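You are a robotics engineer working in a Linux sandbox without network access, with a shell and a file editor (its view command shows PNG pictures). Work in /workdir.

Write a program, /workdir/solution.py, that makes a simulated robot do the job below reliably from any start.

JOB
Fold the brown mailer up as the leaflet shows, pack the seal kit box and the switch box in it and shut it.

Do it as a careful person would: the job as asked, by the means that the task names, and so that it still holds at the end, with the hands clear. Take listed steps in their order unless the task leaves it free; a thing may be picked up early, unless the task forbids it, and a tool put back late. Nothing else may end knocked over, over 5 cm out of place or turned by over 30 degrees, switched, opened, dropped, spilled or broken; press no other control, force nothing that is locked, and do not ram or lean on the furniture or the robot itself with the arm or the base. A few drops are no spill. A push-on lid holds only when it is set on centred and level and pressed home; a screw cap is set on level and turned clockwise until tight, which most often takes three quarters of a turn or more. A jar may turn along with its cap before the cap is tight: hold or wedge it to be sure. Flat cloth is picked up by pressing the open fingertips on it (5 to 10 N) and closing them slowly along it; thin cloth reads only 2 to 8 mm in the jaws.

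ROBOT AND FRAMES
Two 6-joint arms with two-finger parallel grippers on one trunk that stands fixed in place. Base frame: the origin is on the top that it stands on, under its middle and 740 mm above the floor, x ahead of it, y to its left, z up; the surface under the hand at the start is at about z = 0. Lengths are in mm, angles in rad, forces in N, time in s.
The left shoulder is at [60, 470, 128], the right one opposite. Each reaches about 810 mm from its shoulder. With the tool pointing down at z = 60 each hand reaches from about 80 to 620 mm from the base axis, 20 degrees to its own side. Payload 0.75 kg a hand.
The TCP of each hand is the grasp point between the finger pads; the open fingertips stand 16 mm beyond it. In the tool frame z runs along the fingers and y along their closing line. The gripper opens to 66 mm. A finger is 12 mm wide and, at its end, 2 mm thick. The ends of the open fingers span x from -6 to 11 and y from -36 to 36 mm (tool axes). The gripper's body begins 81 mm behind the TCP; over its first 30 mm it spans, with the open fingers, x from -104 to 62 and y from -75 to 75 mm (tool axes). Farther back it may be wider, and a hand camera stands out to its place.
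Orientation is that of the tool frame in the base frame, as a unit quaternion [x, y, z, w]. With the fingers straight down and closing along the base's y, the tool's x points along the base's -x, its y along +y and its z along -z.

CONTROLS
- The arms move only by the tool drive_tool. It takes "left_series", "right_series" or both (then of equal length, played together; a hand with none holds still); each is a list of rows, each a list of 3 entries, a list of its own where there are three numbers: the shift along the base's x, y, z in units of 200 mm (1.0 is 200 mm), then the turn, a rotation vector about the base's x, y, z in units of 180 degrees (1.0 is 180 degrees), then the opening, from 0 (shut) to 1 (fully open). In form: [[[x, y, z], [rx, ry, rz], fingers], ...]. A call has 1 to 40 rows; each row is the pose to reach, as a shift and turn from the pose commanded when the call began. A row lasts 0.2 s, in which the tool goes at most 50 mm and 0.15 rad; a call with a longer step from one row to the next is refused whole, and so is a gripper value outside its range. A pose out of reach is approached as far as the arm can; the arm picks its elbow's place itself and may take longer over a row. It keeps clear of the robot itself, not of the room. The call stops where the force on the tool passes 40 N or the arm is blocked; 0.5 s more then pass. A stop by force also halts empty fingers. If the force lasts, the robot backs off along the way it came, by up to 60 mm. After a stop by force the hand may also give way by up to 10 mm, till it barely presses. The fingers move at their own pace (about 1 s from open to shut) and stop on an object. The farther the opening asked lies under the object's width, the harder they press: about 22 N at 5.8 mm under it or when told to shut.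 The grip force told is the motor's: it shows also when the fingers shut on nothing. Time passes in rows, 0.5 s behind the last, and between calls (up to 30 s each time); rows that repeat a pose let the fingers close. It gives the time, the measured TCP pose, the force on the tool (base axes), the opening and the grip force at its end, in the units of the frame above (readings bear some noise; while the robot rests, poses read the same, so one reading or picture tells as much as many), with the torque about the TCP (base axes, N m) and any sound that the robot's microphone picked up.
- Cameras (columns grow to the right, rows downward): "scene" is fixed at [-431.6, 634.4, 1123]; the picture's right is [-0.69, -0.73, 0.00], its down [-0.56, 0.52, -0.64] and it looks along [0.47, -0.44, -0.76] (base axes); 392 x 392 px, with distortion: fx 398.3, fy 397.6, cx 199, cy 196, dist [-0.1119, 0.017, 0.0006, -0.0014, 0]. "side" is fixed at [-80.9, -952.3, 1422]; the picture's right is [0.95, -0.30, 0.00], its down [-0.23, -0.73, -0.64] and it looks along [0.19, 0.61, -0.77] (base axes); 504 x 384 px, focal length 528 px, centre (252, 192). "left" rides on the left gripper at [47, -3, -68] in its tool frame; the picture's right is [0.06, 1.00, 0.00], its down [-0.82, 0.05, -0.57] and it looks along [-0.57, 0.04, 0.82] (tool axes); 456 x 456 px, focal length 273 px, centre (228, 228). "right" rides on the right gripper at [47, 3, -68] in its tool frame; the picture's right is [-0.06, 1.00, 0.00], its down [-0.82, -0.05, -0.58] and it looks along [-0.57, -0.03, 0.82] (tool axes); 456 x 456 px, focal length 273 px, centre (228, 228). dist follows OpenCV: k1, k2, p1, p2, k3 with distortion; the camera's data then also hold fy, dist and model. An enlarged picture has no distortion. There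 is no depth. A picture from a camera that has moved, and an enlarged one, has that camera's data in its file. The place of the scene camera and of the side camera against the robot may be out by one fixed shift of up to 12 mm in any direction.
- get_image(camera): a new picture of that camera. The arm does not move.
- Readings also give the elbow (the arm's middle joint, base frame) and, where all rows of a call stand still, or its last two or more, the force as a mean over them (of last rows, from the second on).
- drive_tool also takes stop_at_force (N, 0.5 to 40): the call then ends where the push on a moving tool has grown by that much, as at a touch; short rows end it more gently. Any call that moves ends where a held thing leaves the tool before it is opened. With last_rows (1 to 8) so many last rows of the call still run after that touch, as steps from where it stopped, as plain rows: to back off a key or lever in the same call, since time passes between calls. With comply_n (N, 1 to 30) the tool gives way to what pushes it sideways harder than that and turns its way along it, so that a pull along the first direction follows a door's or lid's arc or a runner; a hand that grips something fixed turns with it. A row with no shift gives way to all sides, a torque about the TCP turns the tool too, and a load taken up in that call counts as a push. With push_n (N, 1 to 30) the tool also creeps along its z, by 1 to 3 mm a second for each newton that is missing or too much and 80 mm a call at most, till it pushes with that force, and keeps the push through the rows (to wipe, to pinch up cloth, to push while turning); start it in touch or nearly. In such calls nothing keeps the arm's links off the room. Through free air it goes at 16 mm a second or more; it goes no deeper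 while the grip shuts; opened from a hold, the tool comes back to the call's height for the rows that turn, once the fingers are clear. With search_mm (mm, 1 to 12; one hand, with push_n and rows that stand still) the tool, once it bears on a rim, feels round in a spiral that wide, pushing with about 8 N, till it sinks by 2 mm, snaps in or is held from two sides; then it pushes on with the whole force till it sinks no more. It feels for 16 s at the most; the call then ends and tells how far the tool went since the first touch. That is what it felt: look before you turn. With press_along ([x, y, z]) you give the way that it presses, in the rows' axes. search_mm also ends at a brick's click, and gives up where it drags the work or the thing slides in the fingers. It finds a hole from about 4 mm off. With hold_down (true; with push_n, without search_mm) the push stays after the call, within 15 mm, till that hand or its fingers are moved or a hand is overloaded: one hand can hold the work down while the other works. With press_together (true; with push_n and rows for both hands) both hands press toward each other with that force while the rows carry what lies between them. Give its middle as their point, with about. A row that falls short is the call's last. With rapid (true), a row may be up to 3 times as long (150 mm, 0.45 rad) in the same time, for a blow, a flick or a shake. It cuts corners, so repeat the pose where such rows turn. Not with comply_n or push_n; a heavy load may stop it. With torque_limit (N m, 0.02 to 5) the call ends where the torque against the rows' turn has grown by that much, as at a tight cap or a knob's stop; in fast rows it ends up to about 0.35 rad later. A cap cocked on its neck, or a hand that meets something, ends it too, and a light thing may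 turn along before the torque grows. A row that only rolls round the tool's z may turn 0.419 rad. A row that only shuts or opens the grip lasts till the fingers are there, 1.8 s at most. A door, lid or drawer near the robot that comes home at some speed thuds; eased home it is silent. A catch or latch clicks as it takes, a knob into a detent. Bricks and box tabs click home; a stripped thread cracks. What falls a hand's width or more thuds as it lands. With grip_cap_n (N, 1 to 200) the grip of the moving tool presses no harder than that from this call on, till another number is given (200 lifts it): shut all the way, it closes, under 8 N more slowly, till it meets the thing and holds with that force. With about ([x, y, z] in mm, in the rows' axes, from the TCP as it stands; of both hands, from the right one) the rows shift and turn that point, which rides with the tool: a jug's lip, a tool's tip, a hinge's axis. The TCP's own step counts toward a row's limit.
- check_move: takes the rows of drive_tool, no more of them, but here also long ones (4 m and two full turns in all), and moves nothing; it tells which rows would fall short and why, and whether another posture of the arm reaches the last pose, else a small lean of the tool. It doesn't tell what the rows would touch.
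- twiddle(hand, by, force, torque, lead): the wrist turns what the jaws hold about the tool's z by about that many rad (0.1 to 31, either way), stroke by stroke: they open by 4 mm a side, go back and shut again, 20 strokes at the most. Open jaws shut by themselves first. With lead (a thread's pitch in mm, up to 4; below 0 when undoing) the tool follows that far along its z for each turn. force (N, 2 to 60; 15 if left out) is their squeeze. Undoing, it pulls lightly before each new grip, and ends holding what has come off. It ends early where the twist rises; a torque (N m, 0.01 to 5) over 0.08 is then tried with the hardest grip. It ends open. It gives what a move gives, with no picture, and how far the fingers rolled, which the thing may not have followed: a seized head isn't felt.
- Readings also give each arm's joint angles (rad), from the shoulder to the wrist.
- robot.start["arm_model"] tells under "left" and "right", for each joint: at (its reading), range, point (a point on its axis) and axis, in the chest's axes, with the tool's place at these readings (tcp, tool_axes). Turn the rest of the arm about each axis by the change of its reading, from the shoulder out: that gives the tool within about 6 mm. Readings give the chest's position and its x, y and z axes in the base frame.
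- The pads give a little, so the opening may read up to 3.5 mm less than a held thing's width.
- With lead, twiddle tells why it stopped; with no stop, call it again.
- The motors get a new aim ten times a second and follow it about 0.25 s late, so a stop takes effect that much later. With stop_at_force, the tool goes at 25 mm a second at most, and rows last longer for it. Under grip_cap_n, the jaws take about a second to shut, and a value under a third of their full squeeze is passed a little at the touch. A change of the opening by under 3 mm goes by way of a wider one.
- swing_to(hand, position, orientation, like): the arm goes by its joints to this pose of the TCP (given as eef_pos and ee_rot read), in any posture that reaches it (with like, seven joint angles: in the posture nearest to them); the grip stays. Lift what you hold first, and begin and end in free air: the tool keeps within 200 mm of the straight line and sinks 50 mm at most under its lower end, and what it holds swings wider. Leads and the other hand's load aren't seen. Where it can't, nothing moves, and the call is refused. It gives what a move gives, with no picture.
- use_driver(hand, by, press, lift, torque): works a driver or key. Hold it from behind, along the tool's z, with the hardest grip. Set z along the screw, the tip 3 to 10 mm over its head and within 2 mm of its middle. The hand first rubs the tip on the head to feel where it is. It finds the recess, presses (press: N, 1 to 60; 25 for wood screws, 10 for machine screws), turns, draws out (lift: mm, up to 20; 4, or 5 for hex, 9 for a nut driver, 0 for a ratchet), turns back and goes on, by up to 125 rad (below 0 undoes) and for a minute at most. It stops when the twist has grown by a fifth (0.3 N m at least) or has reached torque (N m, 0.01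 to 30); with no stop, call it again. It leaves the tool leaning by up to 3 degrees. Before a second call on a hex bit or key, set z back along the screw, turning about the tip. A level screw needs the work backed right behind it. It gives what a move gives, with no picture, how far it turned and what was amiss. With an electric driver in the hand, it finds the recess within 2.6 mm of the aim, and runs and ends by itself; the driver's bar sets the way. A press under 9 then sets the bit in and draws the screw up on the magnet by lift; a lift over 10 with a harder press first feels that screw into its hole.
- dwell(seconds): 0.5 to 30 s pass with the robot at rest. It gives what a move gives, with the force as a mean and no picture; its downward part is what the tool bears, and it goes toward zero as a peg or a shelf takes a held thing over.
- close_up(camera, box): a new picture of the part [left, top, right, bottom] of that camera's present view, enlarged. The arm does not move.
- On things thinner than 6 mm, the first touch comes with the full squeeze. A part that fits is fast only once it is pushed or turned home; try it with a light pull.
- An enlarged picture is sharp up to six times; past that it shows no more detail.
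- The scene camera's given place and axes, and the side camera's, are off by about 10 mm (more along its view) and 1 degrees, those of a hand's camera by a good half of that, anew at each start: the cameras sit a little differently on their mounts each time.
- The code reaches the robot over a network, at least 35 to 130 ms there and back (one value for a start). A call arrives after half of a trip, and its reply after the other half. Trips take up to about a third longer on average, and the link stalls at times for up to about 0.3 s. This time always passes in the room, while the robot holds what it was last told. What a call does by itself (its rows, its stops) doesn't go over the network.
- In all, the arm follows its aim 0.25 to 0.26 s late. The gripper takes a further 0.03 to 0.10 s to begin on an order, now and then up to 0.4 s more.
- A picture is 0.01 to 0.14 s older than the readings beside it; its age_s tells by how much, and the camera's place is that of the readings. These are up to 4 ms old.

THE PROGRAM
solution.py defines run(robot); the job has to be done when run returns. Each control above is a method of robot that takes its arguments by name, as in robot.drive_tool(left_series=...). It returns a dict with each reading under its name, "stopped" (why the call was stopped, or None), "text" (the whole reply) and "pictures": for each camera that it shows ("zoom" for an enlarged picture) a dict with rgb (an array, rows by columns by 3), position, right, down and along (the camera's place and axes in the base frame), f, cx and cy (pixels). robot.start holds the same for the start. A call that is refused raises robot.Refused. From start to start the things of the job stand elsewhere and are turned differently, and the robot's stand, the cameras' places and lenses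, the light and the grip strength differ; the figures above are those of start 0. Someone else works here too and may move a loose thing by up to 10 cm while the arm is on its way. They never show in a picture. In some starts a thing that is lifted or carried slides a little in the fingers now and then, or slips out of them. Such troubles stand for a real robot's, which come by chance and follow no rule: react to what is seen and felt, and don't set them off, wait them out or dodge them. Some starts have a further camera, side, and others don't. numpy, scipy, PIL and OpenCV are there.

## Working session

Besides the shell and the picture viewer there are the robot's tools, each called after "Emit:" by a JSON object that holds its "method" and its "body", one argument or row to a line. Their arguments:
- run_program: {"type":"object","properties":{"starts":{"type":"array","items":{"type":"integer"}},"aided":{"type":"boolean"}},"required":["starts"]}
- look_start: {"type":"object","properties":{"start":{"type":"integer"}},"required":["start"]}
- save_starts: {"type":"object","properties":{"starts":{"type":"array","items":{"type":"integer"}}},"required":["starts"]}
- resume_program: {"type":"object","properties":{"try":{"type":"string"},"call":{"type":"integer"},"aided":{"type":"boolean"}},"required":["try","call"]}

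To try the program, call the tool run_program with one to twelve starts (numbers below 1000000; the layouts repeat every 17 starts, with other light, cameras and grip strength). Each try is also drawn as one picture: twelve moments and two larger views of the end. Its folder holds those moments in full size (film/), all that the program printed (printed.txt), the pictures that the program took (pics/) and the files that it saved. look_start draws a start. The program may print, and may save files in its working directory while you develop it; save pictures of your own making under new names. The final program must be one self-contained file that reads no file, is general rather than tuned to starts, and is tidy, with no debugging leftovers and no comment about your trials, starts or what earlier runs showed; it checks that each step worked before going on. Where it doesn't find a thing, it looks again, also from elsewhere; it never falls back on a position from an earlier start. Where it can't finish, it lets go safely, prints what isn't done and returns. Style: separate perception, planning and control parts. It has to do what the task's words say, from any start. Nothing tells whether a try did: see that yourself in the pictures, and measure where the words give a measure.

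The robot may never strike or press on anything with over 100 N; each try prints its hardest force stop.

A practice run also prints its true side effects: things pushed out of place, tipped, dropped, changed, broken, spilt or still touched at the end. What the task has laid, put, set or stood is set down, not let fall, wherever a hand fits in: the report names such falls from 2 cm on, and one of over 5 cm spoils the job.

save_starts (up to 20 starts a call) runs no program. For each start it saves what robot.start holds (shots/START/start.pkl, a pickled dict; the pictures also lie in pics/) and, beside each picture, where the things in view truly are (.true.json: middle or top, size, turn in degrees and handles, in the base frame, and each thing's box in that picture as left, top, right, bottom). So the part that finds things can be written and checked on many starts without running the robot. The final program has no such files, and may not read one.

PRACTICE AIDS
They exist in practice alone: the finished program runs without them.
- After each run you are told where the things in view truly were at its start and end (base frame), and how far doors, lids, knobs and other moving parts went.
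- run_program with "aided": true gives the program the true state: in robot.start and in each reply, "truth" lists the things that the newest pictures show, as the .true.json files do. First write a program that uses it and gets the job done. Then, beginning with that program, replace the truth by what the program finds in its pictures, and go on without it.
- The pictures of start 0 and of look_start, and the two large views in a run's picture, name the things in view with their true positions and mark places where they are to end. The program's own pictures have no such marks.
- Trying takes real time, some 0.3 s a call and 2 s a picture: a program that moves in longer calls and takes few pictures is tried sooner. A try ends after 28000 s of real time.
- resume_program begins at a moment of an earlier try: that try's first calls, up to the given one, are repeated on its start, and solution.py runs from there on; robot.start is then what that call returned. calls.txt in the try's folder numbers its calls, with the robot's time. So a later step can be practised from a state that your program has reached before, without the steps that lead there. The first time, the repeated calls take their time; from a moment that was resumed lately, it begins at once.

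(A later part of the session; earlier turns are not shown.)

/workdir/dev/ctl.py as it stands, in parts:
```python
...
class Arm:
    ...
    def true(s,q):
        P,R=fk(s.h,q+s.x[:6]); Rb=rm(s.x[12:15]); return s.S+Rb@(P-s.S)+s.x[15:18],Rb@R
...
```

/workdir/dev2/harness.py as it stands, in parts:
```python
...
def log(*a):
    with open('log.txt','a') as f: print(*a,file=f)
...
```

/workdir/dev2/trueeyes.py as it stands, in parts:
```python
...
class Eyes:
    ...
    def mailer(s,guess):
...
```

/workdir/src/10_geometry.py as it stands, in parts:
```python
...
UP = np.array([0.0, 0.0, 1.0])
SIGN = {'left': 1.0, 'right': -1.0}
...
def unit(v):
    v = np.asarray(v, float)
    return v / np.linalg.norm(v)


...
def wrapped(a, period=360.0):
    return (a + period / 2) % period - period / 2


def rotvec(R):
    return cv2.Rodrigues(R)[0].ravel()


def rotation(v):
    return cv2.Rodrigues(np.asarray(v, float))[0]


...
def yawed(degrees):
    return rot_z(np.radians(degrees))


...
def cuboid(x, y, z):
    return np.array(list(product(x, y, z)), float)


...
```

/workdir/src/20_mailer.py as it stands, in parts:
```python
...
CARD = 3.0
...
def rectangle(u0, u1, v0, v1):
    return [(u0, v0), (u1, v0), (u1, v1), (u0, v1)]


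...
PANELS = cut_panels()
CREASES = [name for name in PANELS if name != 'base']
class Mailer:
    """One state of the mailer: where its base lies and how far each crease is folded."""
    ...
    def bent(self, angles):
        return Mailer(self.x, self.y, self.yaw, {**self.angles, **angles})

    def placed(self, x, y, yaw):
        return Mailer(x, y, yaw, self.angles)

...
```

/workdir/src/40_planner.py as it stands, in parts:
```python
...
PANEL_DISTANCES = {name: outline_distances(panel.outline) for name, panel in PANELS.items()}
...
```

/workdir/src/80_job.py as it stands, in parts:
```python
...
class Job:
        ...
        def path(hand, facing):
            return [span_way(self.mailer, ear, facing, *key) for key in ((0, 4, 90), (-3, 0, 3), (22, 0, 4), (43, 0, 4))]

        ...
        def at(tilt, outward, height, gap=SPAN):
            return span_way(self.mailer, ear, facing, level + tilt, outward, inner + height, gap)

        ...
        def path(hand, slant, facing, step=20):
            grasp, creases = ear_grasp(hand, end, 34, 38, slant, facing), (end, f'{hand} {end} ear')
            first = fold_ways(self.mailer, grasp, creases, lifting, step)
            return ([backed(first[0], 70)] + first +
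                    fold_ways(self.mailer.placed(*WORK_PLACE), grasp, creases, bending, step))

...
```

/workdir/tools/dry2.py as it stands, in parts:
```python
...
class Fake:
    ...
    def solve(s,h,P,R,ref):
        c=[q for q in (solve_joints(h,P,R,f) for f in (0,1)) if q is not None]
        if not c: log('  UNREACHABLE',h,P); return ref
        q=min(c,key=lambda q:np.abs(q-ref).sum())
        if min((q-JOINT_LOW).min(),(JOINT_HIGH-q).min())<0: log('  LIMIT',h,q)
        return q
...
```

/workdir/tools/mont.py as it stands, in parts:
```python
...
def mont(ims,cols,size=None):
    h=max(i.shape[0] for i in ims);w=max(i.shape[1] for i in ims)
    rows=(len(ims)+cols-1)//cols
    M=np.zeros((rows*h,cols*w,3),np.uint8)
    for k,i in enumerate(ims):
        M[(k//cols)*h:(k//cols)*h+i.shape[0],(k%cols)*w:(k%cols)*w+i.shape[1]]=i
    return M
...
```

View /workdir/view/a.png

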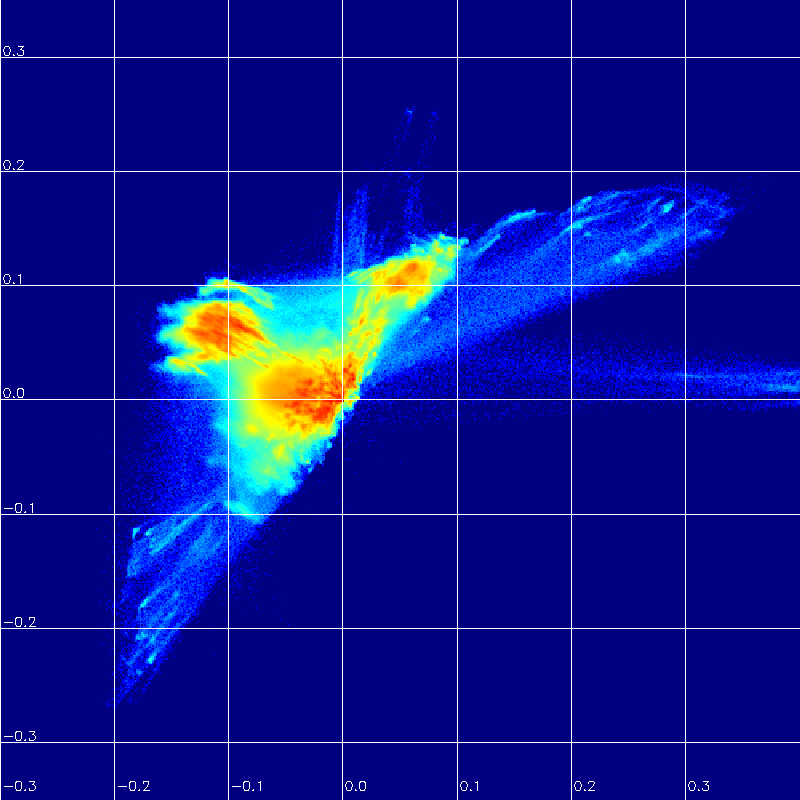

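```bash
cd /workdir; cat > src/60_vision.py <<'E'

# =============================================================== perception

SLOTS = [rectangle(19.5 * e, 45.5 * e, 89 * s, 94.5 * s) for e in (1, -1) for s in (1, -1)]
BOX_SIZES = {'seal kit box': (100.0, 50.0, 20.0), 'switch box': (85.0, 45.0, 21.0)}
Box = namedtuple('Box', 'name x y yaw floor')
Matches = namedtuple('Matches', 'samples faces pixels normals weights score rims found')


def outline_samples(spacing):
    """Points along all panels' outlines: the panel's number, the place, and the way out of the panel."""
    rows = []
    for number, panel in enumerate(PANELS.values()):
        for outline, sense in [(panel.outline, 1)] + [(slot, -1) for slot in SLOTS if panel.parent is None]:
            corners = np.array(outline, np.float32)
            sense *= np.sign(cv2.contourArea(corners, oriented=True))
            for a, b in zip(corners, np.roll(corners, -1, 0)):
                count, out = int(np.linalg.norm(b - a) / spacing), sense * unit((b[1] - a[1], a[0] - b[0], 0))
                rows += [(number, *(a + (b - a) * (k + 0.5) / count), CARD / 2, *out) for k in range(count)]
    rows = np.array(rows)
    return rows[:, 0].astype(int), rows[:, 1:4], rows[:, 4:]


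def panel_masks():
    masks = np.array([distances == 0 for distances in PANEL_DISTANCES.values()])
    for (u0, v0), _, (u1, v1), _ in np.round(SLOTS).astype(int) + 400:
        masks[0, min(u0, u1):max(u0, u1), min(v0, v1):max(v0, v1)] = False
    return masks


EDGE_PANEL, EDGE_POINT, EDGE_OUT = outline_samples(5.5)
PANEL_MASKS = panel_masks()
FACE_SAMPLES = np.argwhere(PANEL_MASKS[:, ::14, 1::14]) * (1, 14, 14) - (0, 400, 399)


def panel_frames(mailer):
    R, t = zip(*map(mailer.frame, PANELS))
    return np.array(R), np.array(t)


def placed_points(frames, panels, points):
    return np.einsum('nij,nj->ni', frames[0][panels], points) + frames[1][panels]


def face_points(mailer):
    """Points spread over all panels."""
    flat = np.column_stack([FACE_SAMPLES[:, 1:], np.full(len(FACE_SAMPLES), CARD / 2)])
    return placed_points(panel_frames(mailer), FACE_SAMPLES[:, 0], flat)


def first_hits(frames, origin, through):
    """The first panel on each ray through a point, and how far along it is hit (1 is at the point)."""
    R, t = frames
    start = np.einsum('pj,pjk->pk', origin - t, R)[:, None]
    heading = (through - origin) @ R
    along = (CARD / 2 - start[..., 2]) / (heading[..., 2] + 1e-9)
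    u, v = (np.clip(start[..., k] + along * heading[..., k] + 400.5, 0, 799).astype(int) for k in (0, 1))
    along[~PANEL_MASKS[np.arange(len(R))[:, None], u, v] | (along < 0)] = np.inf
    return along.argmin(0), along.min(0)


def box_corners(box):
    length, width, height = BOX_SIZES[box.name]
    corners = cuboid((-length / 2, length / 2), (-width / 2, width / 2), (0, height))
    return corners @ yawed(box.yaw).T + (box.x, box.y, box.floor)


def sampled(picture, pixels, smooth=True):
    where = (np.atleast_3d(pixels) if pixels.ndim == 3 else pixels[:, None]).astype(np.float32) - 0.5
    values = cv2.remap(picture, where, None, cv2.INTER_LINEAR if smooth else cv2.INTER_NEAREST)
    return values.reshape(pixels.shape[:-1])


UNSEEN, TABLE, BROWN, ORANGE, BLUE, PALE = range(6)
BOX_COLOURS = {'seal kit box': ORANGE, 'switch box': BLUE}


class View:
    """A picture, sorted by colour, with the pinhole camera that took it. The robot counts as UNSEEN."""

    def __init__(self, picture, position, axes):
        self.position, self.axes = position, axes
        self.f, self.centre = picture['f'], np.array([picture['cx'], picture['cy']])
        r, g, b = cv2.split(cv2.GaussianBlur(picture['rgb'].astype(np.float32), (0, 0), 0.8))
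        self.warmth, self.light = r - b, np.log(r + g + b + 15)
        red, yellow = (r - g) / (r + g + b + 15), (g - b) / (r + g + b + 15)
        self.kinds = np.full(r.shape, PALE, np.uint8)
        self.kinds[(yellow - red > 0.11) & (yellow > 0.012) & (red < -0.03)] = TABLE
        self.kinds[(red > 0.002) & (yellow > 0.06)] = BROWN
        self.kinds[(red > 0.15) & (yellow > 0.07)] = ORANGE
        self.kinds[(red + yellow < -0.2) & (b > 70)] = BLUE
        dark = ((self.kinds == PALE) & (r + g + b < 330)).astype(np.uint8)
        dark = cv2.dilate(cv2.morphologyEx(dark, cv2.MORPH_OPEN, np.ones((7, 7))), np.ones((5, 5)))
        self.kinds[dark > 0] = UNSEEN

    def project(self, points):
        local = (points - self.position) @ self.axes
        return np.clip(self.centre + self.f * local[..., :2] / np.maximum(local[..., 2:], 1e-3), -9e3, 9e3)

    def kinds_at(self, points):
        """What the picture shows at each point of a sheet of points."""
        return sampled(self.kinds, self.project(points), smooth=False)

    def match(self, mailer, reach):
        """Pair the visible edges of a mailer with the nearest edges in the picture, up to `reach` pixels off.

        A rim is an edge with no card behind it; the others show as a change of shade.
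        """
        frames = panel_frames(mailer)
        axes, points = frames[0][EDGE_PANEL], placed_points(frames, EDGE_PANEL, EDGE_POINT)
        out, up, sight = np.einsum('nij,nj->ni', axes, EDGE_OUT), axes[:, :, 2], points - self.position
        distance = np.linalg.norm(sight, axis=1)
        across = np.cross(sight, np.cross(up, out))
        across *= (np.sign((across * out).sum(1)) / np.linalg.norm(across, axis=1))[:, None]
        beside = points + across * (CARD / 2 + 2.5 * distance / self.f)[:, None]
        behind, depth = first_hits(frames, self.position, beside)
        gap, rim = (depth - 1) * distance, np.isinf(depth)
        level = (np.abs((frames[0][behind, :, 2] * up).sum(1)) > 0.85) & (np.abs(gap) < 25)
        seen = ((first_hits(frames, self.position, points)[1] - 1) * distance > -4) & ~level & (gap > -15)
        faces = np.where(rim, np.clip(6 * (across * up).sum(1), -1, 1) * CARD / 2, 0.0)
        pixels = self.project(points + up * faces[:, None])
        seen &= sampled(self.kinds, pixels, smooth=False) != UNSEEN
        samples = np.flatnonzero(seen)
        if not len(samples):
            return Matches(samples, samples, np.zeros((0, 2)), np.zeros((0, 2)), samples, 0.0, samples, samples)
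        pixels, rim = pixels[seen], rim[seen]
        along = (self.project(points + np.cross(up, out)) - self.project(points))[seen]
        normals = along[:, ::-1] * (1, -1) / (np.linalg.norm(along, axis=1) + 1e-9)[:, None]
        normals *= np.sign(((self.project(beside) - self.project(points))[seen] * normals).sum(1))[:, None]
        offsets, strength = self.steps(pixels, normals, rim, reach)
        found = strength > 0.25
        astray = np.isin(sampled(self.kinds, pixels - normals * (reach + 1), smooth=False), (TABLE, PALE))
        gain = strength * np.exp(-(offsets / reach) ** 2)
        score = (np.where(rim, gain - 0.4, 0.6 * gain - 0.15) - 0.6 * (astray & ~found)).sum()
        return Matches(samples[found], faces[seen][found], (pixels + normals * offsets[:, None])[found], normals[found],
                       (strength * np.where(rim, 1.0, 0.3))[found], score, samples[rim], samples[rim & found])

    def steps(self, pixels, normals, rim, reach):
        """The offset and strength (0 to 1) of the likeliest edge on a short line across each pixel."""
        offsets = np.arange(-reach - 3, reach + 3.5)
        lines = pixels[:, None] + normals[:, None] * offsets[:, None]
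        kinds, warmth = sampled(self.kinds, lines, smooth=False), sampled(self.warmth, lines)
        light = sampled(self.light, lines)
        inside, outside = kinds[:, :-6], kinds[:, 6:]
        fall = np.where(rim[:, None], (warmth[:, 1:-3] - warmth[:, 3:-1])[:, :] / 28,
                        np.abs(light[:, 1:-3] - light[:, 3:-1]) / 0.22)
        here, before, after = fall[:, 1:-1], fall[:, :-2], fall[:, 2:]
        return self.pick(offsets[3:-3], warmth, light, kinds, rim, reach)
E
echo
```

```text
(no output)
```

```bash
cd /workdir; python - <<'E'
s=open('src/60_vision.py').read()
s=s[:s.index("    def steps(self")]
s+='''    def steps(self, pixels, normals, rim, reach):
        """The offset and strength (0 to 1) of the likeliest edge on a short line across each pixel."""
        offsets = np.arange(-reach - 3, reach + 4)
        lines = pixels[:, None] + normals[:, None] * offsets[:, None]
        kinds = sampled(self.kinds, lines + normals[:, None] / 2, smooth=False)
        warmth, light = sampled(self.warmth, lines), sampled(self.light, lines)
        fall = np.where(rim[:, None], (warmth[:, 1:-3] - warmth[:, 3:-1]) / 26,
                        np.abs(light[:, 1:-3] - light[:, 3:-1]) / 0.22)
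        before, here, after = fall[:, :-2], fall[:, 1:-1], fall[:, 2:]
        inside, outside = kinds[:, :-6], kinds[:, 5:-1]
        fits = (inside == BROWN) & (outside != UNSEEN) & ((outside != BROWN) == rim[:, None])
        peaks = np.where(fits & (here >= before) & (here >= after), here, 0.0)
        offsets = offsets[3:-3] + 0.5 * (before - after) / np.minimum(before - 2 * here + after, -1e-6)
        best = (np.minimum(peaks, 1.5) * np.exp(-np.minimum(offsets / reach, 9) ** 2)).argmax(1)
        rows = np.arange(len(best))
        return np.clip(offsets[rows, best], -reach, reach), np.minimum(peaks[rows, best], 1.0)

    def misses(self, frames, matches):
        """How far (pixels) each matched edge lies from its partner in the picture."""
        points = EDGE_POINT[matches.samples] + np.outer(matches.faces, UP)
        pixels = self.project(placed_points(frames, EDGE_PANEL[matches.samples], points))
        return ((pixels - matches.pixels) * matches.normals).sum(1)

    def aligned(self, mailer, slack):
        """Move the camera till the flat blank fits; how well that is known, or None if it does not fit."""
        frames, position, axes = panel_frames(mailer), self.position, self.axes
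        spread, x = np.repeat([0.08, slack], 3), np.zeros(6)

        def misses(x):
            self.axes, self.position = rotation(x[:3]) @ axes, position + x[3:]
            return self.misses(frames, matches)

        for reach in (16, 12, 8, 6, 4, 3, 2):
            matches = self.match(mailer, reach)
            x, information = settle(misses, matches.weights, x, np.zeros(6), spread, reach / 3)
            close = np.count_nonzero(np.abs(misses(x)) < 1)
        return information if close > max(70, 0.45 * len(matches.rims)) else None


def settle(misses, weights, x, mean, spread, scale, rounds=2):
    """Robust least squares for x, whose entries may stray from their mean by about their spread.

    Misses well over `scale` hardly count. Gives x and its information matrix.
    """
    for _ in range(rounds):
        r = misses(x)
        J = np.column_stack([(misses(x + step) - r) * 1e3 for step in np.diag(spread / 1e3)])
        w = weights / (1 + (r / scale) ** 2) ** 2 / scale ** 2
        information = J.T @ (J * w[:, None]) + np.eye(len(x))
        x = x - spread * np.linalg.solve(information, J.T @ (w * r) + (x - mean) / spread)
    return x, information / np.outer(spread, spread)


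def sheet(x, y, z):
    return np.stack(np.broadcast_arrays(x[:, None], y[None, :], z), axis=-1)


def locate(mailer, views, shift, turn, cell=5.0):
    """The place, within a shift and turn, where the mailer covers most card and least else."""
    points, n = face_points(mailer.placed(0, 0, 0)), int(shift / cell)
    margin = int(np.hypot(points[:, 0], points[:, 1]).max() / cell) + 2
    offsets, levels = np.arange(-n - margin, n + margin + 1) * cell, np.round(points[:, 2] / 8).astype(int)
    votes = np.array([0, -1, 1, 0, 0, -1], np.float32)
    layers = {k: sum(votes[view.kinds_at(sheet(mailer.x + offsets, mailer.y + offsets, 8.0 * k + 1))] for view in views)
              for k in set(levels)}
    best = (-np.inf,)
    for yaw in mailer.yaw + np.arange(-turn, turn + 1, 3.0):
        cells = np.round(points @ yawed(yaw).T / cell).astype(int) + margin
        score = sum(layers[k][i:i + 2 * n + 1, j:j + 2 * n + 1] for k, (i, j, _) in zip(levels, cells))
        i, j = np.unravel_index(score.argmax(), score.shape)
        best = max(best, (score[i, j], mailer.x + (i - n) * cell, mailer.y + (j - n) * cell, wrapped(yaw)))
    return mailer.placed(*best[1:])


def refined(mailer, views, reaches):
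    """The nearest state of the mailer whose edges lie on those in the pictures."""
    def state(x):
        return Mailer(*x[:3], dict(zip(CREASES, x[3:])))

    def misses(x):
        frames = panel_frames(state(x))
        return np.concatenate([view.misses(frames, m) for view, m in zip(views, matches)])

    mean = x = np.array([mailer.x, mailer.y, mailer.yaw] + [mailer[name] for name in CREASES])
    spread = np.array([10.0, 10.0, 5.0] + [0.7 if name.endswith('top') else 2.0 for name in CREASES])
    for reach in reaches:
        matches = [view.match(state(x), reach) for view in views]
        x, _ = settle(misses, np.concatenate([m.weights for m in matches]), x, mean, spread, reach / 2.5)
    return state(x)


def likeness(mailer, views, reach):
    return sum(view.match(mailer, reach).score for view in views)


def scanned(mailer, views, crease):
    """The mailer with one crease at the angle that fits the pictures best."""
    step = 3.0 if crease in ('back', 'lid') else 6.0
    states = [mailer] + [mailer.bent({crease: angle}) for angle in np.arange(0, 136, step)]
    return max(states, key=lambda state: likeness(state, views, 6))


def share_found(mailer, views):
    """The share of the mailer's rims that the pictures show where they should be."""
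    matches = [view.match(mailer, 3) for view in views]
    return sum(len(m.found) for m in matches) / max(sum(len(m.rims) for m in matches), 60)
'''
s=s.replace("where = (np.atleast_3d(pixels) if pixels.ndim == 3 else pixels[:, None]).astype(np.float32) - 0.5","where = (pixels if pixels.ndim == 3 else pixels[:, None]).astype(np.float32) - 0.5")
open('src/60_vision.py','w').write(s)
E
cat > tools/vz.py <<'E'
import glob,pickle,sys,time,json
exec(''.join(open(f).read() for f in sorted(glob.glob('/workdir/src/[1-7]*.py'))))
sys.path.insert(0,'/workdir/tools'); from mont import mont
np.set_printoptions(precision=2,suppress=True,linewidth=200)
SHORT={n:''.join(w[0] for w in n.split()) if ' ' in n else n[:2] for n in CREASES}
def brief(m,ref=None,tol=1.5): return 'M(%.1f,%.1f,%.1f) '%(m.x,m.y,m.yaw)+' '.join('%s=%.0f'%(SHORT[n],m[n]) for n in CREASES if (abs(m[n])>2 if ref is None else abs(m[n]-ref[n])>tol))
def diff(m,t,tol=2.5): return 'd(%.1f,%.1f,%.1f) '%(m.x-t.x,m.y-t.y,wrapped(m.yaw-t.yaw))+' '.join('%s=%.0f/%.0f'%(SHORT[n],m[n],t[n]) for n in CREASES if abs(m[n]-t[n])>tol)
def nominal(p):
    U,_,V=np.linalg.svd(np.column_stack([p['right'],p['down'],p['along']])); return np.array(p['position'],float),U@V
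COL=np.array([[0,0,0],[40,120,40],[110,170,220],[0,100,255],[255,80,0],[255,255,255]],np.uint8)
def overlay(v,rgb,m,reach=3,sc=1.0,kinds=False):
    im=COL[v.kinds] if kinds else np.ascontiguousarray(rgb[:,:,::-1]); im=cv2.resize(im,None,fx=sc,fy=sc,interpolation=cv2.INTER_CUBIC)
    if m is None: return im
    M=v.match(m,reach); fr=panel_frames(m); px=v.project(placed_points(fr,EDGE_PANEL,EDGE_POINT))*sc-.5
    for idx,col in ((M.rims,(0,0,255)),(M.samples,(255,0,255)),(M.found,(255,0,0))):
        for p in px[idx]: cv2.circle(im,tuple((p*8).astype(int)),8,col,-1,cv2.LINE_AA,3)
    return im
E
cat > tools/t12.py <<'E'
exec(open('/workdir/tools/vz.py').read())
ims=[]
for s in range(17):
    P=pickle.load(open(f'shots/{s}/start.pkl','rb'))['pictures']; T={}
    for f in glob.glob(f'/workdir/shots/{s}/pics/*.true.json'):
        for t in json.load(open(f))['things']: T[t['name']]=t
    t=T['brown mailer']; V={c:View(p,*nominal(p)) for c,p in P.items()}
    t0=time.time(); m=locate(Mailer(150,0,0),list(V.values()),400,180,8.0); t1=time.time()-t0
    m1=locate(Mailer(150,0,0),[V['scene']],400,180,8.0)
    print(s,brief(m),brief(m1),t['centre'][:2],t['yaw']+90,'%.1fs'%t1,list(V))
    if s%2==0: ims+=[cv2.resize(overlay(V[c],P[c]['rgb'],None,kinds=True),(300,300),interpolation=cv2.INTER_NEAREST) for c in ('scene','left')]
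cv2.imwrite('view/a.png',mont(ims,6))
E
python tools/t12.py
```

```text
0 M(142.0,184.0,-27.0)  M(150.0,184.0,-27.0)  [143.0, 189.0] -27.0 0.5s ['scene', 'right', 'left', 'side']
1 M(86.0,184.0,-12.0)  M(94.0,176.0,-12.0)  [82.0, 182.0] -11.0 0.5s ['scene', 'right', 'left', 'side']
2 M(86.0,208.0,9.0)  M(86.0,216.0,12.0)  [82.0, 188.0] 11.0 0.5s ['scene', 'right', 'left', 'side']
3 M(126.0,168.0,-15.0)  M(118.0,160.0,-12.0)  [125.0, 156.0] -15.0 0.5s ['scene', 'right', 'left', 'side']
4 M(158.0,152.0,6.0)  M(158.0,168.0,6.0)  [162.0, 155.0] 4.0 0.5s ['scene', 'right', 'left', 'side']
5 M(126.0,200.0,-9.0)  M(134.0,216.0,-9.0)  [125.0, 182.0] -11.0 0.5s ['scene', 'right', 'left', 'side']
6 M(118.0,136.0,-15.0)  M(126.0,128.0,-15.0)  [112.0, 167.0] -15.0 0.5s ['scene', 'right', 'left', 'side']
7 M(150.0,144.0,-15.0)  M(150.0,136.0,-15.0)  [141.0, 142.0] -17.0 0.5s ['scene', 'right', 'left', 'side']
8 M(126.0,64.0,9.0)  M(142.0,96.0,6.0)  [133.0, 65.0] 7.0 0.5s ['scene', 'right', 'left', 'side']
9 M(126.0,112.0,-3.0)  M(126.0,128.0,-3.0)  [132.0, 111.0] -4.0 0.6s ['scene', 'right', 'left', 'side']
10 M(110.0,176.0,27.0)  M(126.0,168.0,27.0)  [98.0, 174.0] 29.0 0.5s ['scene', 'right', 'left', 'side']
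11 M(126.0,96.0,18.0)  M(150.0,88.0,18.0)  [149.0, 117.0] 17.0 0.6s ['scene', 'right', 'left', 'side']
12 M(126.0,168.0,6.0)  M(110.0,176.0,6.0)  [117.0, 144.0] 6.0 0.5s ['scene', 'right', 'left', 'side']
13 M(134.0,184.0,-33.0)  M(134.0,192.0,-36.0)  [150.0, 200.0] -35.0 0.5s ['scene', 'right', 'left', 'side']
14 M(254.0,-8.0,147.0)  M(246.0,-8.0,147.0)  [252.0, -17.0] 148.0 0.5s ['scene', 'right', 'left', 'side']
15 M(166.0,152.0,-12.0)  M(158.0,144.0,-12.0)  [174.0, 175.0] -14.0 0.6s ['scene', 'right', 'left', 'side']
16 M(86.0,184.0,-33.0)  M(94.0,152.0,-36.0)  [84.0, 179.0] -34.0 0.5s ['scene', 'right', 'left', 'side']
```

View /workdir/view/a.png

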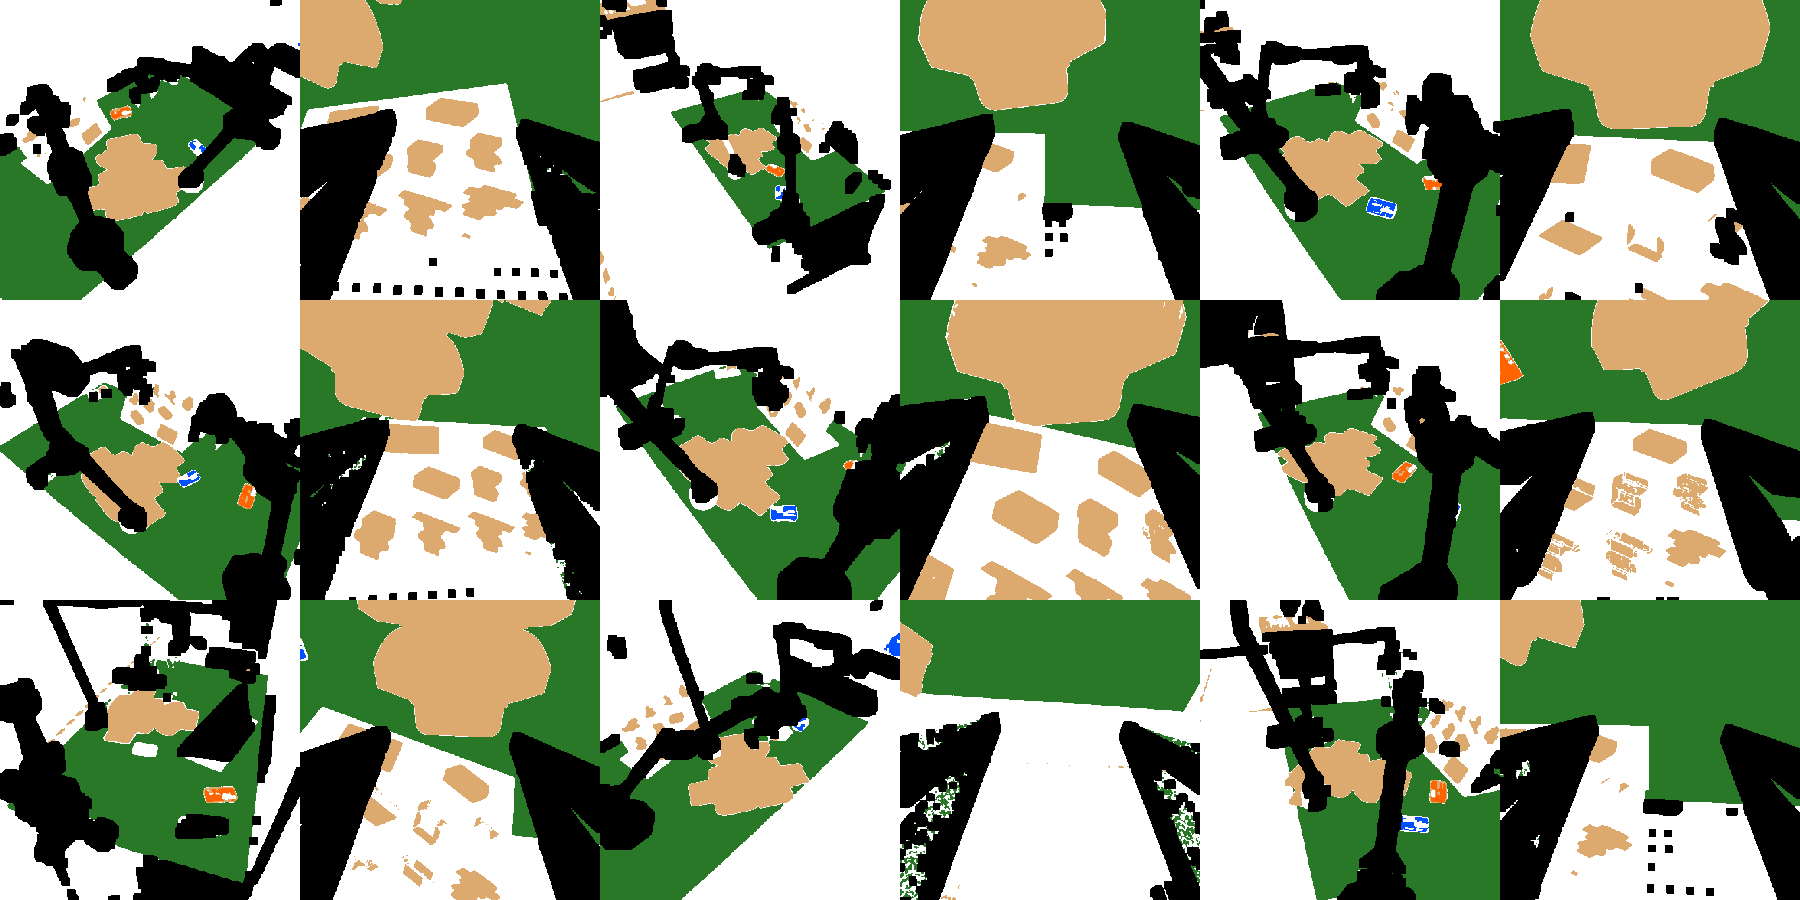

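```bash
cd /workdir; python - <<'E'
s=open('src/60_vision.py').read()
s=s.replace("""        self.kinds[(yellow - red > 0.11) & (yellow > 0.012) & (red < -0.03)] = TABLE
        self.kinds[(red > 0.002) & (yellow > 0.06)] = BROWN
""","""        self.kinds[(yellow - red > 0.11) & (yellow > 0.012) & (red < -0.03) & (2 * g - r - b > 20)] = TABLE
        self.kinds[(red > -0.003) & (yellow > 0.052) & (r - b > 14)] = BROWN
""")
s=s.replace('''    def aligned(self, mailer, slack):
        """Move the camera till the flat blank fits; how well that is known, or None if it does not fit."""
        frames, position, axes = panel_frames(mailer), self.position, self.axes
''','''    def align(self, mailer, slack):
        """Move the camera till the flat blank fits; how well that is known, or None if it does not fit."""
        seen = locate(mailer, [self], 80, 12)
        turn, frames = mailer.axes @ seen.axes.T, panel_frames(mailer)
        self.position = position = mailer.at(0, 0, 0) + turn @ (self.position - seen.at(0, 0, 0))
        self.axes = axes = turn @ self.axes
''')
open('src/60_vision.py','w').write(s)
E
cat > tools/t13.py <<'E'
exec(open('/workdir/tools/vz.py').read())
out=pickle.load(open('fits.pkl','rb')); ims=[]
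for s in (4,8,11):
    D=pickle.load(open(f'runs/005_start{s}/calib.pkl','rb')); E=[]; t0=time.time(); bad=0
    for F in out[s]:
        d=D['data'][F['i']]; p=d['pic']; c,R=F['c'],F['R']; m=Mailer(c[0],c[1],np.degrees(np.arctan2(R[1,0],R[0,0])))
        if d['cam'] not in SIGN: continue
        v=View(p,*nominal(p)); I=v.align(m,20)
        e=np.r_[v.position-F['t'],np.degrees(rotvec(v.axes@F['Rc'].T))]
        if I is None or np.abs(e[:3]).max()>3:
            print(s,F['i'],d['cam'],'fail' if I is None else 'diff',e,F['n'],round(F['frac'],2)); ims.append(cv2.resize(overlay(v,p['rgb'],m),(300,300)))
        else: E.append(e)
    print(s,len(E),np.mean(E,0),np.std(E,0),'%.1fs'%(time.time()-t0))
if ims: cv2.imwrite('view/a.png',mont(ims[:18],6))
E
python tools/t13.py
```

```text
4 12 left fail [12.92 -8.13  3.65 -0.04  0.5   0.48] 157 0.8
4 13 left fail [ 3.13 -1.08 -0.84  0.08  0.48 -0.43] 115 0.79
4 14 left fail [-2.73  1.8   3.37  0.01 -0.71  0.68] 74 0.55
4 15 left fail [-7.17  5.    4.59 -0.25  0.34 -0.04] 147 0.82
4 17 left fail [-3.56 -1.49 -4.68  1.25 -0.46 -0.31] 70 0.71
4 22 left fail [ 3.94 -1.23 -5.31  1.21  1.32 -2.86] 141 0.89
4 24 left fail [-0.54  0.33 -0.44 -0.03 -0.05 -0.07] 130 0.79
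4 26 left fail [ 0.69  0.08 -0.36  0.01  0.18  0.08] 119 0.68
4 29 left fail [-0.16  1.75 -0.77 -0.21  0.1   0.06] 158 0.96
4 30 left fail [-1.58 -1.34  1.12  0.25 -0.19 -0.02] 206 0.83
4 31 left fail [ 4.76 13.13 -8.38 -0.18  2.14  1.43] 34 0.56
4 32 right diff [-10.97  14.27  -2.17  -0.68  -0.92  -2.22] 310 0.86
4 33 right diff [ 3.27  0.39  0.55 -0.15  0.27  0.24] 286 0.91
4 34 right fail [-0.3  28.86 -3.89 -3.19 -0.72 -6.1 ] 140 0.9
4 36 right fail [-7.35  1.08 -1.55  0.13 -0.4  -1.04] 151 0.85
4 37 right diff [-1.43  4.11  2.44 -0.59 -0.42  0.73] 218 0.83
4 38 right fail [ 42.21 -36.82  -9.61  -3.33  -1.98  -6.49] 106 0.71
4 39 right diff [ 0.96  3.65  2.45 -0.65  0.2   0.05] 284 0.88
4 43 right fail [-3.29 17.79 -1.41 -2.3  -0.22  4.84] 213 0.86
4 45 right fail [-13.3   59.21 -22.16  -2.56   2.84   4.7 ] 169 0.89
4 48 right fail [-32.53  59.65 -14.91  -0.72   0.92   1.64] 293 0.9
4 52 right fail [ 0.84 40.97  0.28 -3.3   1.08  1.57] 343 0.88
4 22 [ 0.23  0.36 -0.43 -0.03  0.05  0.01] [1.24 0.88 1.12 0.21 0.2  0.14] 2.5s
8 11 left fail [-7.14  0.57  4.86 -0.78 -1.25 -0.67] 61 0.87
8 13 left fail [-3.41 -0.03 -6.06  2.57 -0.96  1.  ] 29 0.85
8 15 left fail [-1.66  0.86 -0.85 -0.26 -0.06  0.01] 160 0.77
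8 16 left fail [-3.34 -4.85 -3.04  1.2  -1.22  0.45] 63 0.7
8 17 left fail [ 1.29 -0.71 -2.81  0.21 -0.21  0.29] 76 0.93
8 18 left fail [ 25.13  -1.71  -9.14   1.7   -1.69 -10.05] 13 0.45
8 20 left fail [ 4.35 -0.47  1.68 -0.17  1.01  0.36] 92 0.85
8 25 left fail [ 0.05 -9.92 -4.53  0.81  1.69  0.81] 14 1.0
8 27 left fail [ 7.45 17.2   6.98 -2.5   0.67  6.96] 231 0.83
8 29 left fail [-6.16 -7.82 -1.36  2.1  -1.5  -0.84] 63 0.64
8 30 left diff [ 2.47  1.11 -3.22  0.01  0.56  0.16] 190 0.86
8 31 left fail [ 3.62 -4.75  0.37  1.43  0.68 -0.25] 24 0.89
8 37 right diff [-3.83  2.66 -1.88 -0.64 -0.79  0.12] 144 0.77
8 39 right fail [-18.17  40.43  -7.97  -2.8    0.76   9.82] 77 0.7
8 41 right fail [-0.22  0.73  0.08 -0.13 -0.02 -0.1 ] 92 0.87
8 42 right fail [ 1.3   0.6   1.95  0.21  0.41 -0.3 ] 67 0.83
8 45 right fail [ 0.49  0.6  -1.57 -0.22 -0.12 -0.08] 78 0.83
8 47 right diff [ 2.12  3.68 -2.78 -0.06  0.5   0.57] 227 0.93
8 48 right fail [-3.16 -0.5   0.02  0.16 -0.74  0.13] 110 0.73
8 52 right diff [ 3.32  0.76 -1.16 -0.2   0.58 -0.18] 207 0.89
8 24 [ 0.46  0.06 -0.59  0.01  0.08 -0.  ] [1.14 0.95 1.13 0.2  0.22 0.14] 1.8s
11 10 left fail [35.1   0.89  5.18  0.2   1.43 -5.65] 155 0.92
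11 11 left fail [17.38  1.43 -0.02 -0.01  1.05 -2.38] 149 0.83
11 13 left fail [-0.22 -0.73 -0.4   0.15 -0.02 -0.04] 123 0.72
11 20 left fail [ 2.75 -0.72  3.93  0.81  1.25 -0.18] 84 0.66
11 23 left fail [32.    8.44  4.   -0.56  2.23 -2.89] 239 0.86
11 24 left fail [ 52.76 -12.19   5.65   1.48   2.9   -6.81] 200 0.84
11 26 left fail [ 0.1  -0.13 -0.16  0.01  0.06  0.02] 78 0.8
11 28 left fail [-3.49  1.62  7.84 -1.22 -0.53 -0.31] 111 0.74
11 31 left fail [10.76 31.71  5.87 -2.4   0.15  6.75] 183 0.81
11 34 right fail [-0.43  0.15 -0.36 -0.01 -0.06 -0.02] 111 0.72
11 35 right fail [-0.46 -0.19 -0.57  0.05 -0.16  0.04] 122 0.81
11 37 right fail [-8.85 -3.79  7.9   1.95 -1.07  1.38] 72 0.73
11 39 right fail [ 1.77 -0.22  0.6   0.12  0.46 -0.14] 70 0.66
11 44 right fail [-2.83  5.96  2.48 -1.57 -0.65 -0.1 ] 93 0.76
11 48 right fail [ 0.51  1.42  0.26 -0.81  0.1   0.41] 81 0.65
11 49 right fail [-0.04 -2.53 -2.37  0.46  0.48 -0.39] 61 0.72
11 28 [ 0.49  0.1  -0.38  0.    0.07 -0.01] [0.75 0.74 0.55 0.14 0.13 0.11] 1.9s
```

```bash
cd /workdir; python - <<'E'
s=open('src/60_vision.py').read()
a=s.index("        seen = locate(mailer, [self], 80, 12)"); b=s.index("        spread, x = np.repeat")
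s=s[:a]+'''        seen, real = face_points(locate(mailer, [self], 70, 9)), face_points(mailer)
        shown = self.kinds_at(seen) != UNSEEN
        if np.count_nonzero(shown) < 40:
            return None
        rays = [(points[shown] - self.position) / np.linalg.norm(points[shown] - self.position, axis=1)[:, None]
                for points in (real, seen)]
        self.axes = axes = Rotation.align_vectors(*rays)[0].as_matrix() @ self.axes
        frames, position = panel_frames(mailer), self.position
'''+s[b:]
s=s.replace("outline_samples(5.5)","outline_samples(4.5)").replace("close > max(70, 0.45 * len(matches.rims))","close > max(60, 0.5 * len(matches.rims))")
s=s.replace('"""What the picture shows at each point of a sheet of points."""','"""What the picture shows at each of the points."""')
open('src/60_vision.py','w').write(s)
E
python tools/t13.py | awk '{print substr($0,1,90)}'
```

```text
4 13 left fail [ 7.82 -3.93  2.65  1.68  0.4  -3.24] 115 0.79
4 14 left diff [-3.56  2.25  3.58 -0.09 -0.85  1.07] 74 0.55
4 15 left fail [-6.63 -4.56 13.76  4.01  6.5  -0.13] 147 0.82
4 17 left fail [ 3.28 -4.1  12.94 -4.46 -1.77  2.7 ] 70 0.71
4 22 left diff [ 5.26 -9.72 -3.93  1.19  1.14 -2.73] 141 0.89
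4 27 left diff [ 0.73  3.1  -2.77 -0.37  0.44  0.33] 220 0.83
4 28 left diff [ 3.14  0.26 -2.23 -0.09  0.64 -0.11] 226 0.81
4 30 left fail [-1.62 -1.28  1.08  0.24 -0.2  -0.02] 206 0.83
4 31 left fail [ 2.4   8.15 -7.1   0.4   1.78  0.14] 34 0.56
4 33 right diff [ 3.53  0.46  0.54 -0.16  0.28  0.27] 286 0.91
4 36 right fail [-7.08 -2.05 -4.36  0.66 -0.09 -1.28] 151 0.85
4 38 right fail [ -9.61  -4.97 -11.05 -12.22 -16.22  -8.81] 106 0.71
4 43 right diff [ 3.12  0.17 -2.82  0.08  0.7   0.12] 213 0.86
4 45 right fail [ 6.19  4.6  -3.65  4.5   5.24 -1.68] 169 0.89
4 48 right fail [ 3.53 -0.23  5.6   0.16 -1.16  2.61] 293 0.9
4 29 [ 0.35  0.1  -0.47 -0.01  0.08  0.01] [0.93 0.81 0.78 0.19 0.12 0.12] 1.9s
8 11 left diff [-9.26  0.6   6.13 -0.92 -1.74 -0.9 ] 61 0.87
8 13 left fail [-3.39  0.26 -5.95  2.47 -0.95  1.01] 29 0.85
8 16 left fail [-3.4  -4.89 -3.    1.21 -1.23  0.45] 63 0.7
8 18 left fail [ -4.51 -10.5   -4.39   3.06  -2.8   -4.9 ] 13 0.45
8 20 left diff [ 3.76 -0.41  1.42 -0.16  0.88  0.31] 92 0.85
8 25 left diff [ 0.09 -9.91 -4.65  0.79  1.69  0.81] 14 1.0
8 27 left fail [ 5.3  17.87  9.18 -2.55  0.18  7.21] 231 0.83
8 29 left fail [-6.44 -7.68 -0.93  2.03 -1.59 -0.84] 63 0.64
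8 30 left diff [ 2.35  0.93 -3.11  0.03  0.54  0.14] 190 0.86
8 31 left fail [ 1.32 -3.21 -0.17  1.06  0.26  0.01] 24 0.89
8 39 right fail [ 6.58 -3.72 -8.25  1.21  7.08 -6.28] 77 0.7
8 42 right fail [ 1.33  0.52  1.28  0.13  0.34 -0.28] 67 0.83
8 45 right fail [-0.66 -0.34 -2.57 -0.14 -0.47  0.11] 78 0.83
8 47 right diff [ 2.15  3.71 -2.91 -0.04  0.51  0.57] 227 0.93
8 52 right diff [ 3.72  0.23 -1.57 -0.16  0.68 -0.27] 207 0.89
8 29 [ 0.16  0.06 -0.58  0.01  0.02 -0.  ] [1.24 0.97 1.16 0.21 0.24 0.14] 1.8s
11 13 left diff [-11.2    0.59   2.66  -0.41  -2.49  -0.95] 123 0.72
11 20 left fail [ 1.18 -0.88  3.91  0.83  0.97  0.07] 84 0.66
11 23 left fail [ 3.73 10.2   4.49  0.08 -2.68 -5.82] 239 0.86
11 24 left fail [ 4.79 -1.4  -2.03  3.5  -2.86 -0.62] 200 0.84
11 28 left diff [-9.75  0.32 10.66 -1.31 -1.55 -1.01] 111 0.74
11 33 right fail [-0.06  1.03 -0.19 -0.14  0.04 -0.08] 221 0.89
11 37 right fail [-3.4  -2.65  4.64  1.18 -0.2   0.33] 72 0.73
11 39 right fail [ 0.96  2.42 -1.02 -0.33  0.04 -0.65] 70 0.66
11 44 right fail [-3.35  7.74  3.42 -2.03 -0.79 -0.08] 93 0.76
11 48 right fail [ 1.53  1.36  0.55 -0.79  0.49  0.39] 81 0.65
11 49 right fail [-0.87 -0.27 -2.69 -0.42  0.19 -0.16] 61 0.72
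11 50 right fail [ 0.57  0.73  0.61 -0.15  0.17 -0.01] 77 0.87
11 32 [ 0.29  0.11 -0.56  0.    0.03 -0.01] [0.94 0.77 0.65 0.16 0.2  0.1 ] 1.8s
```

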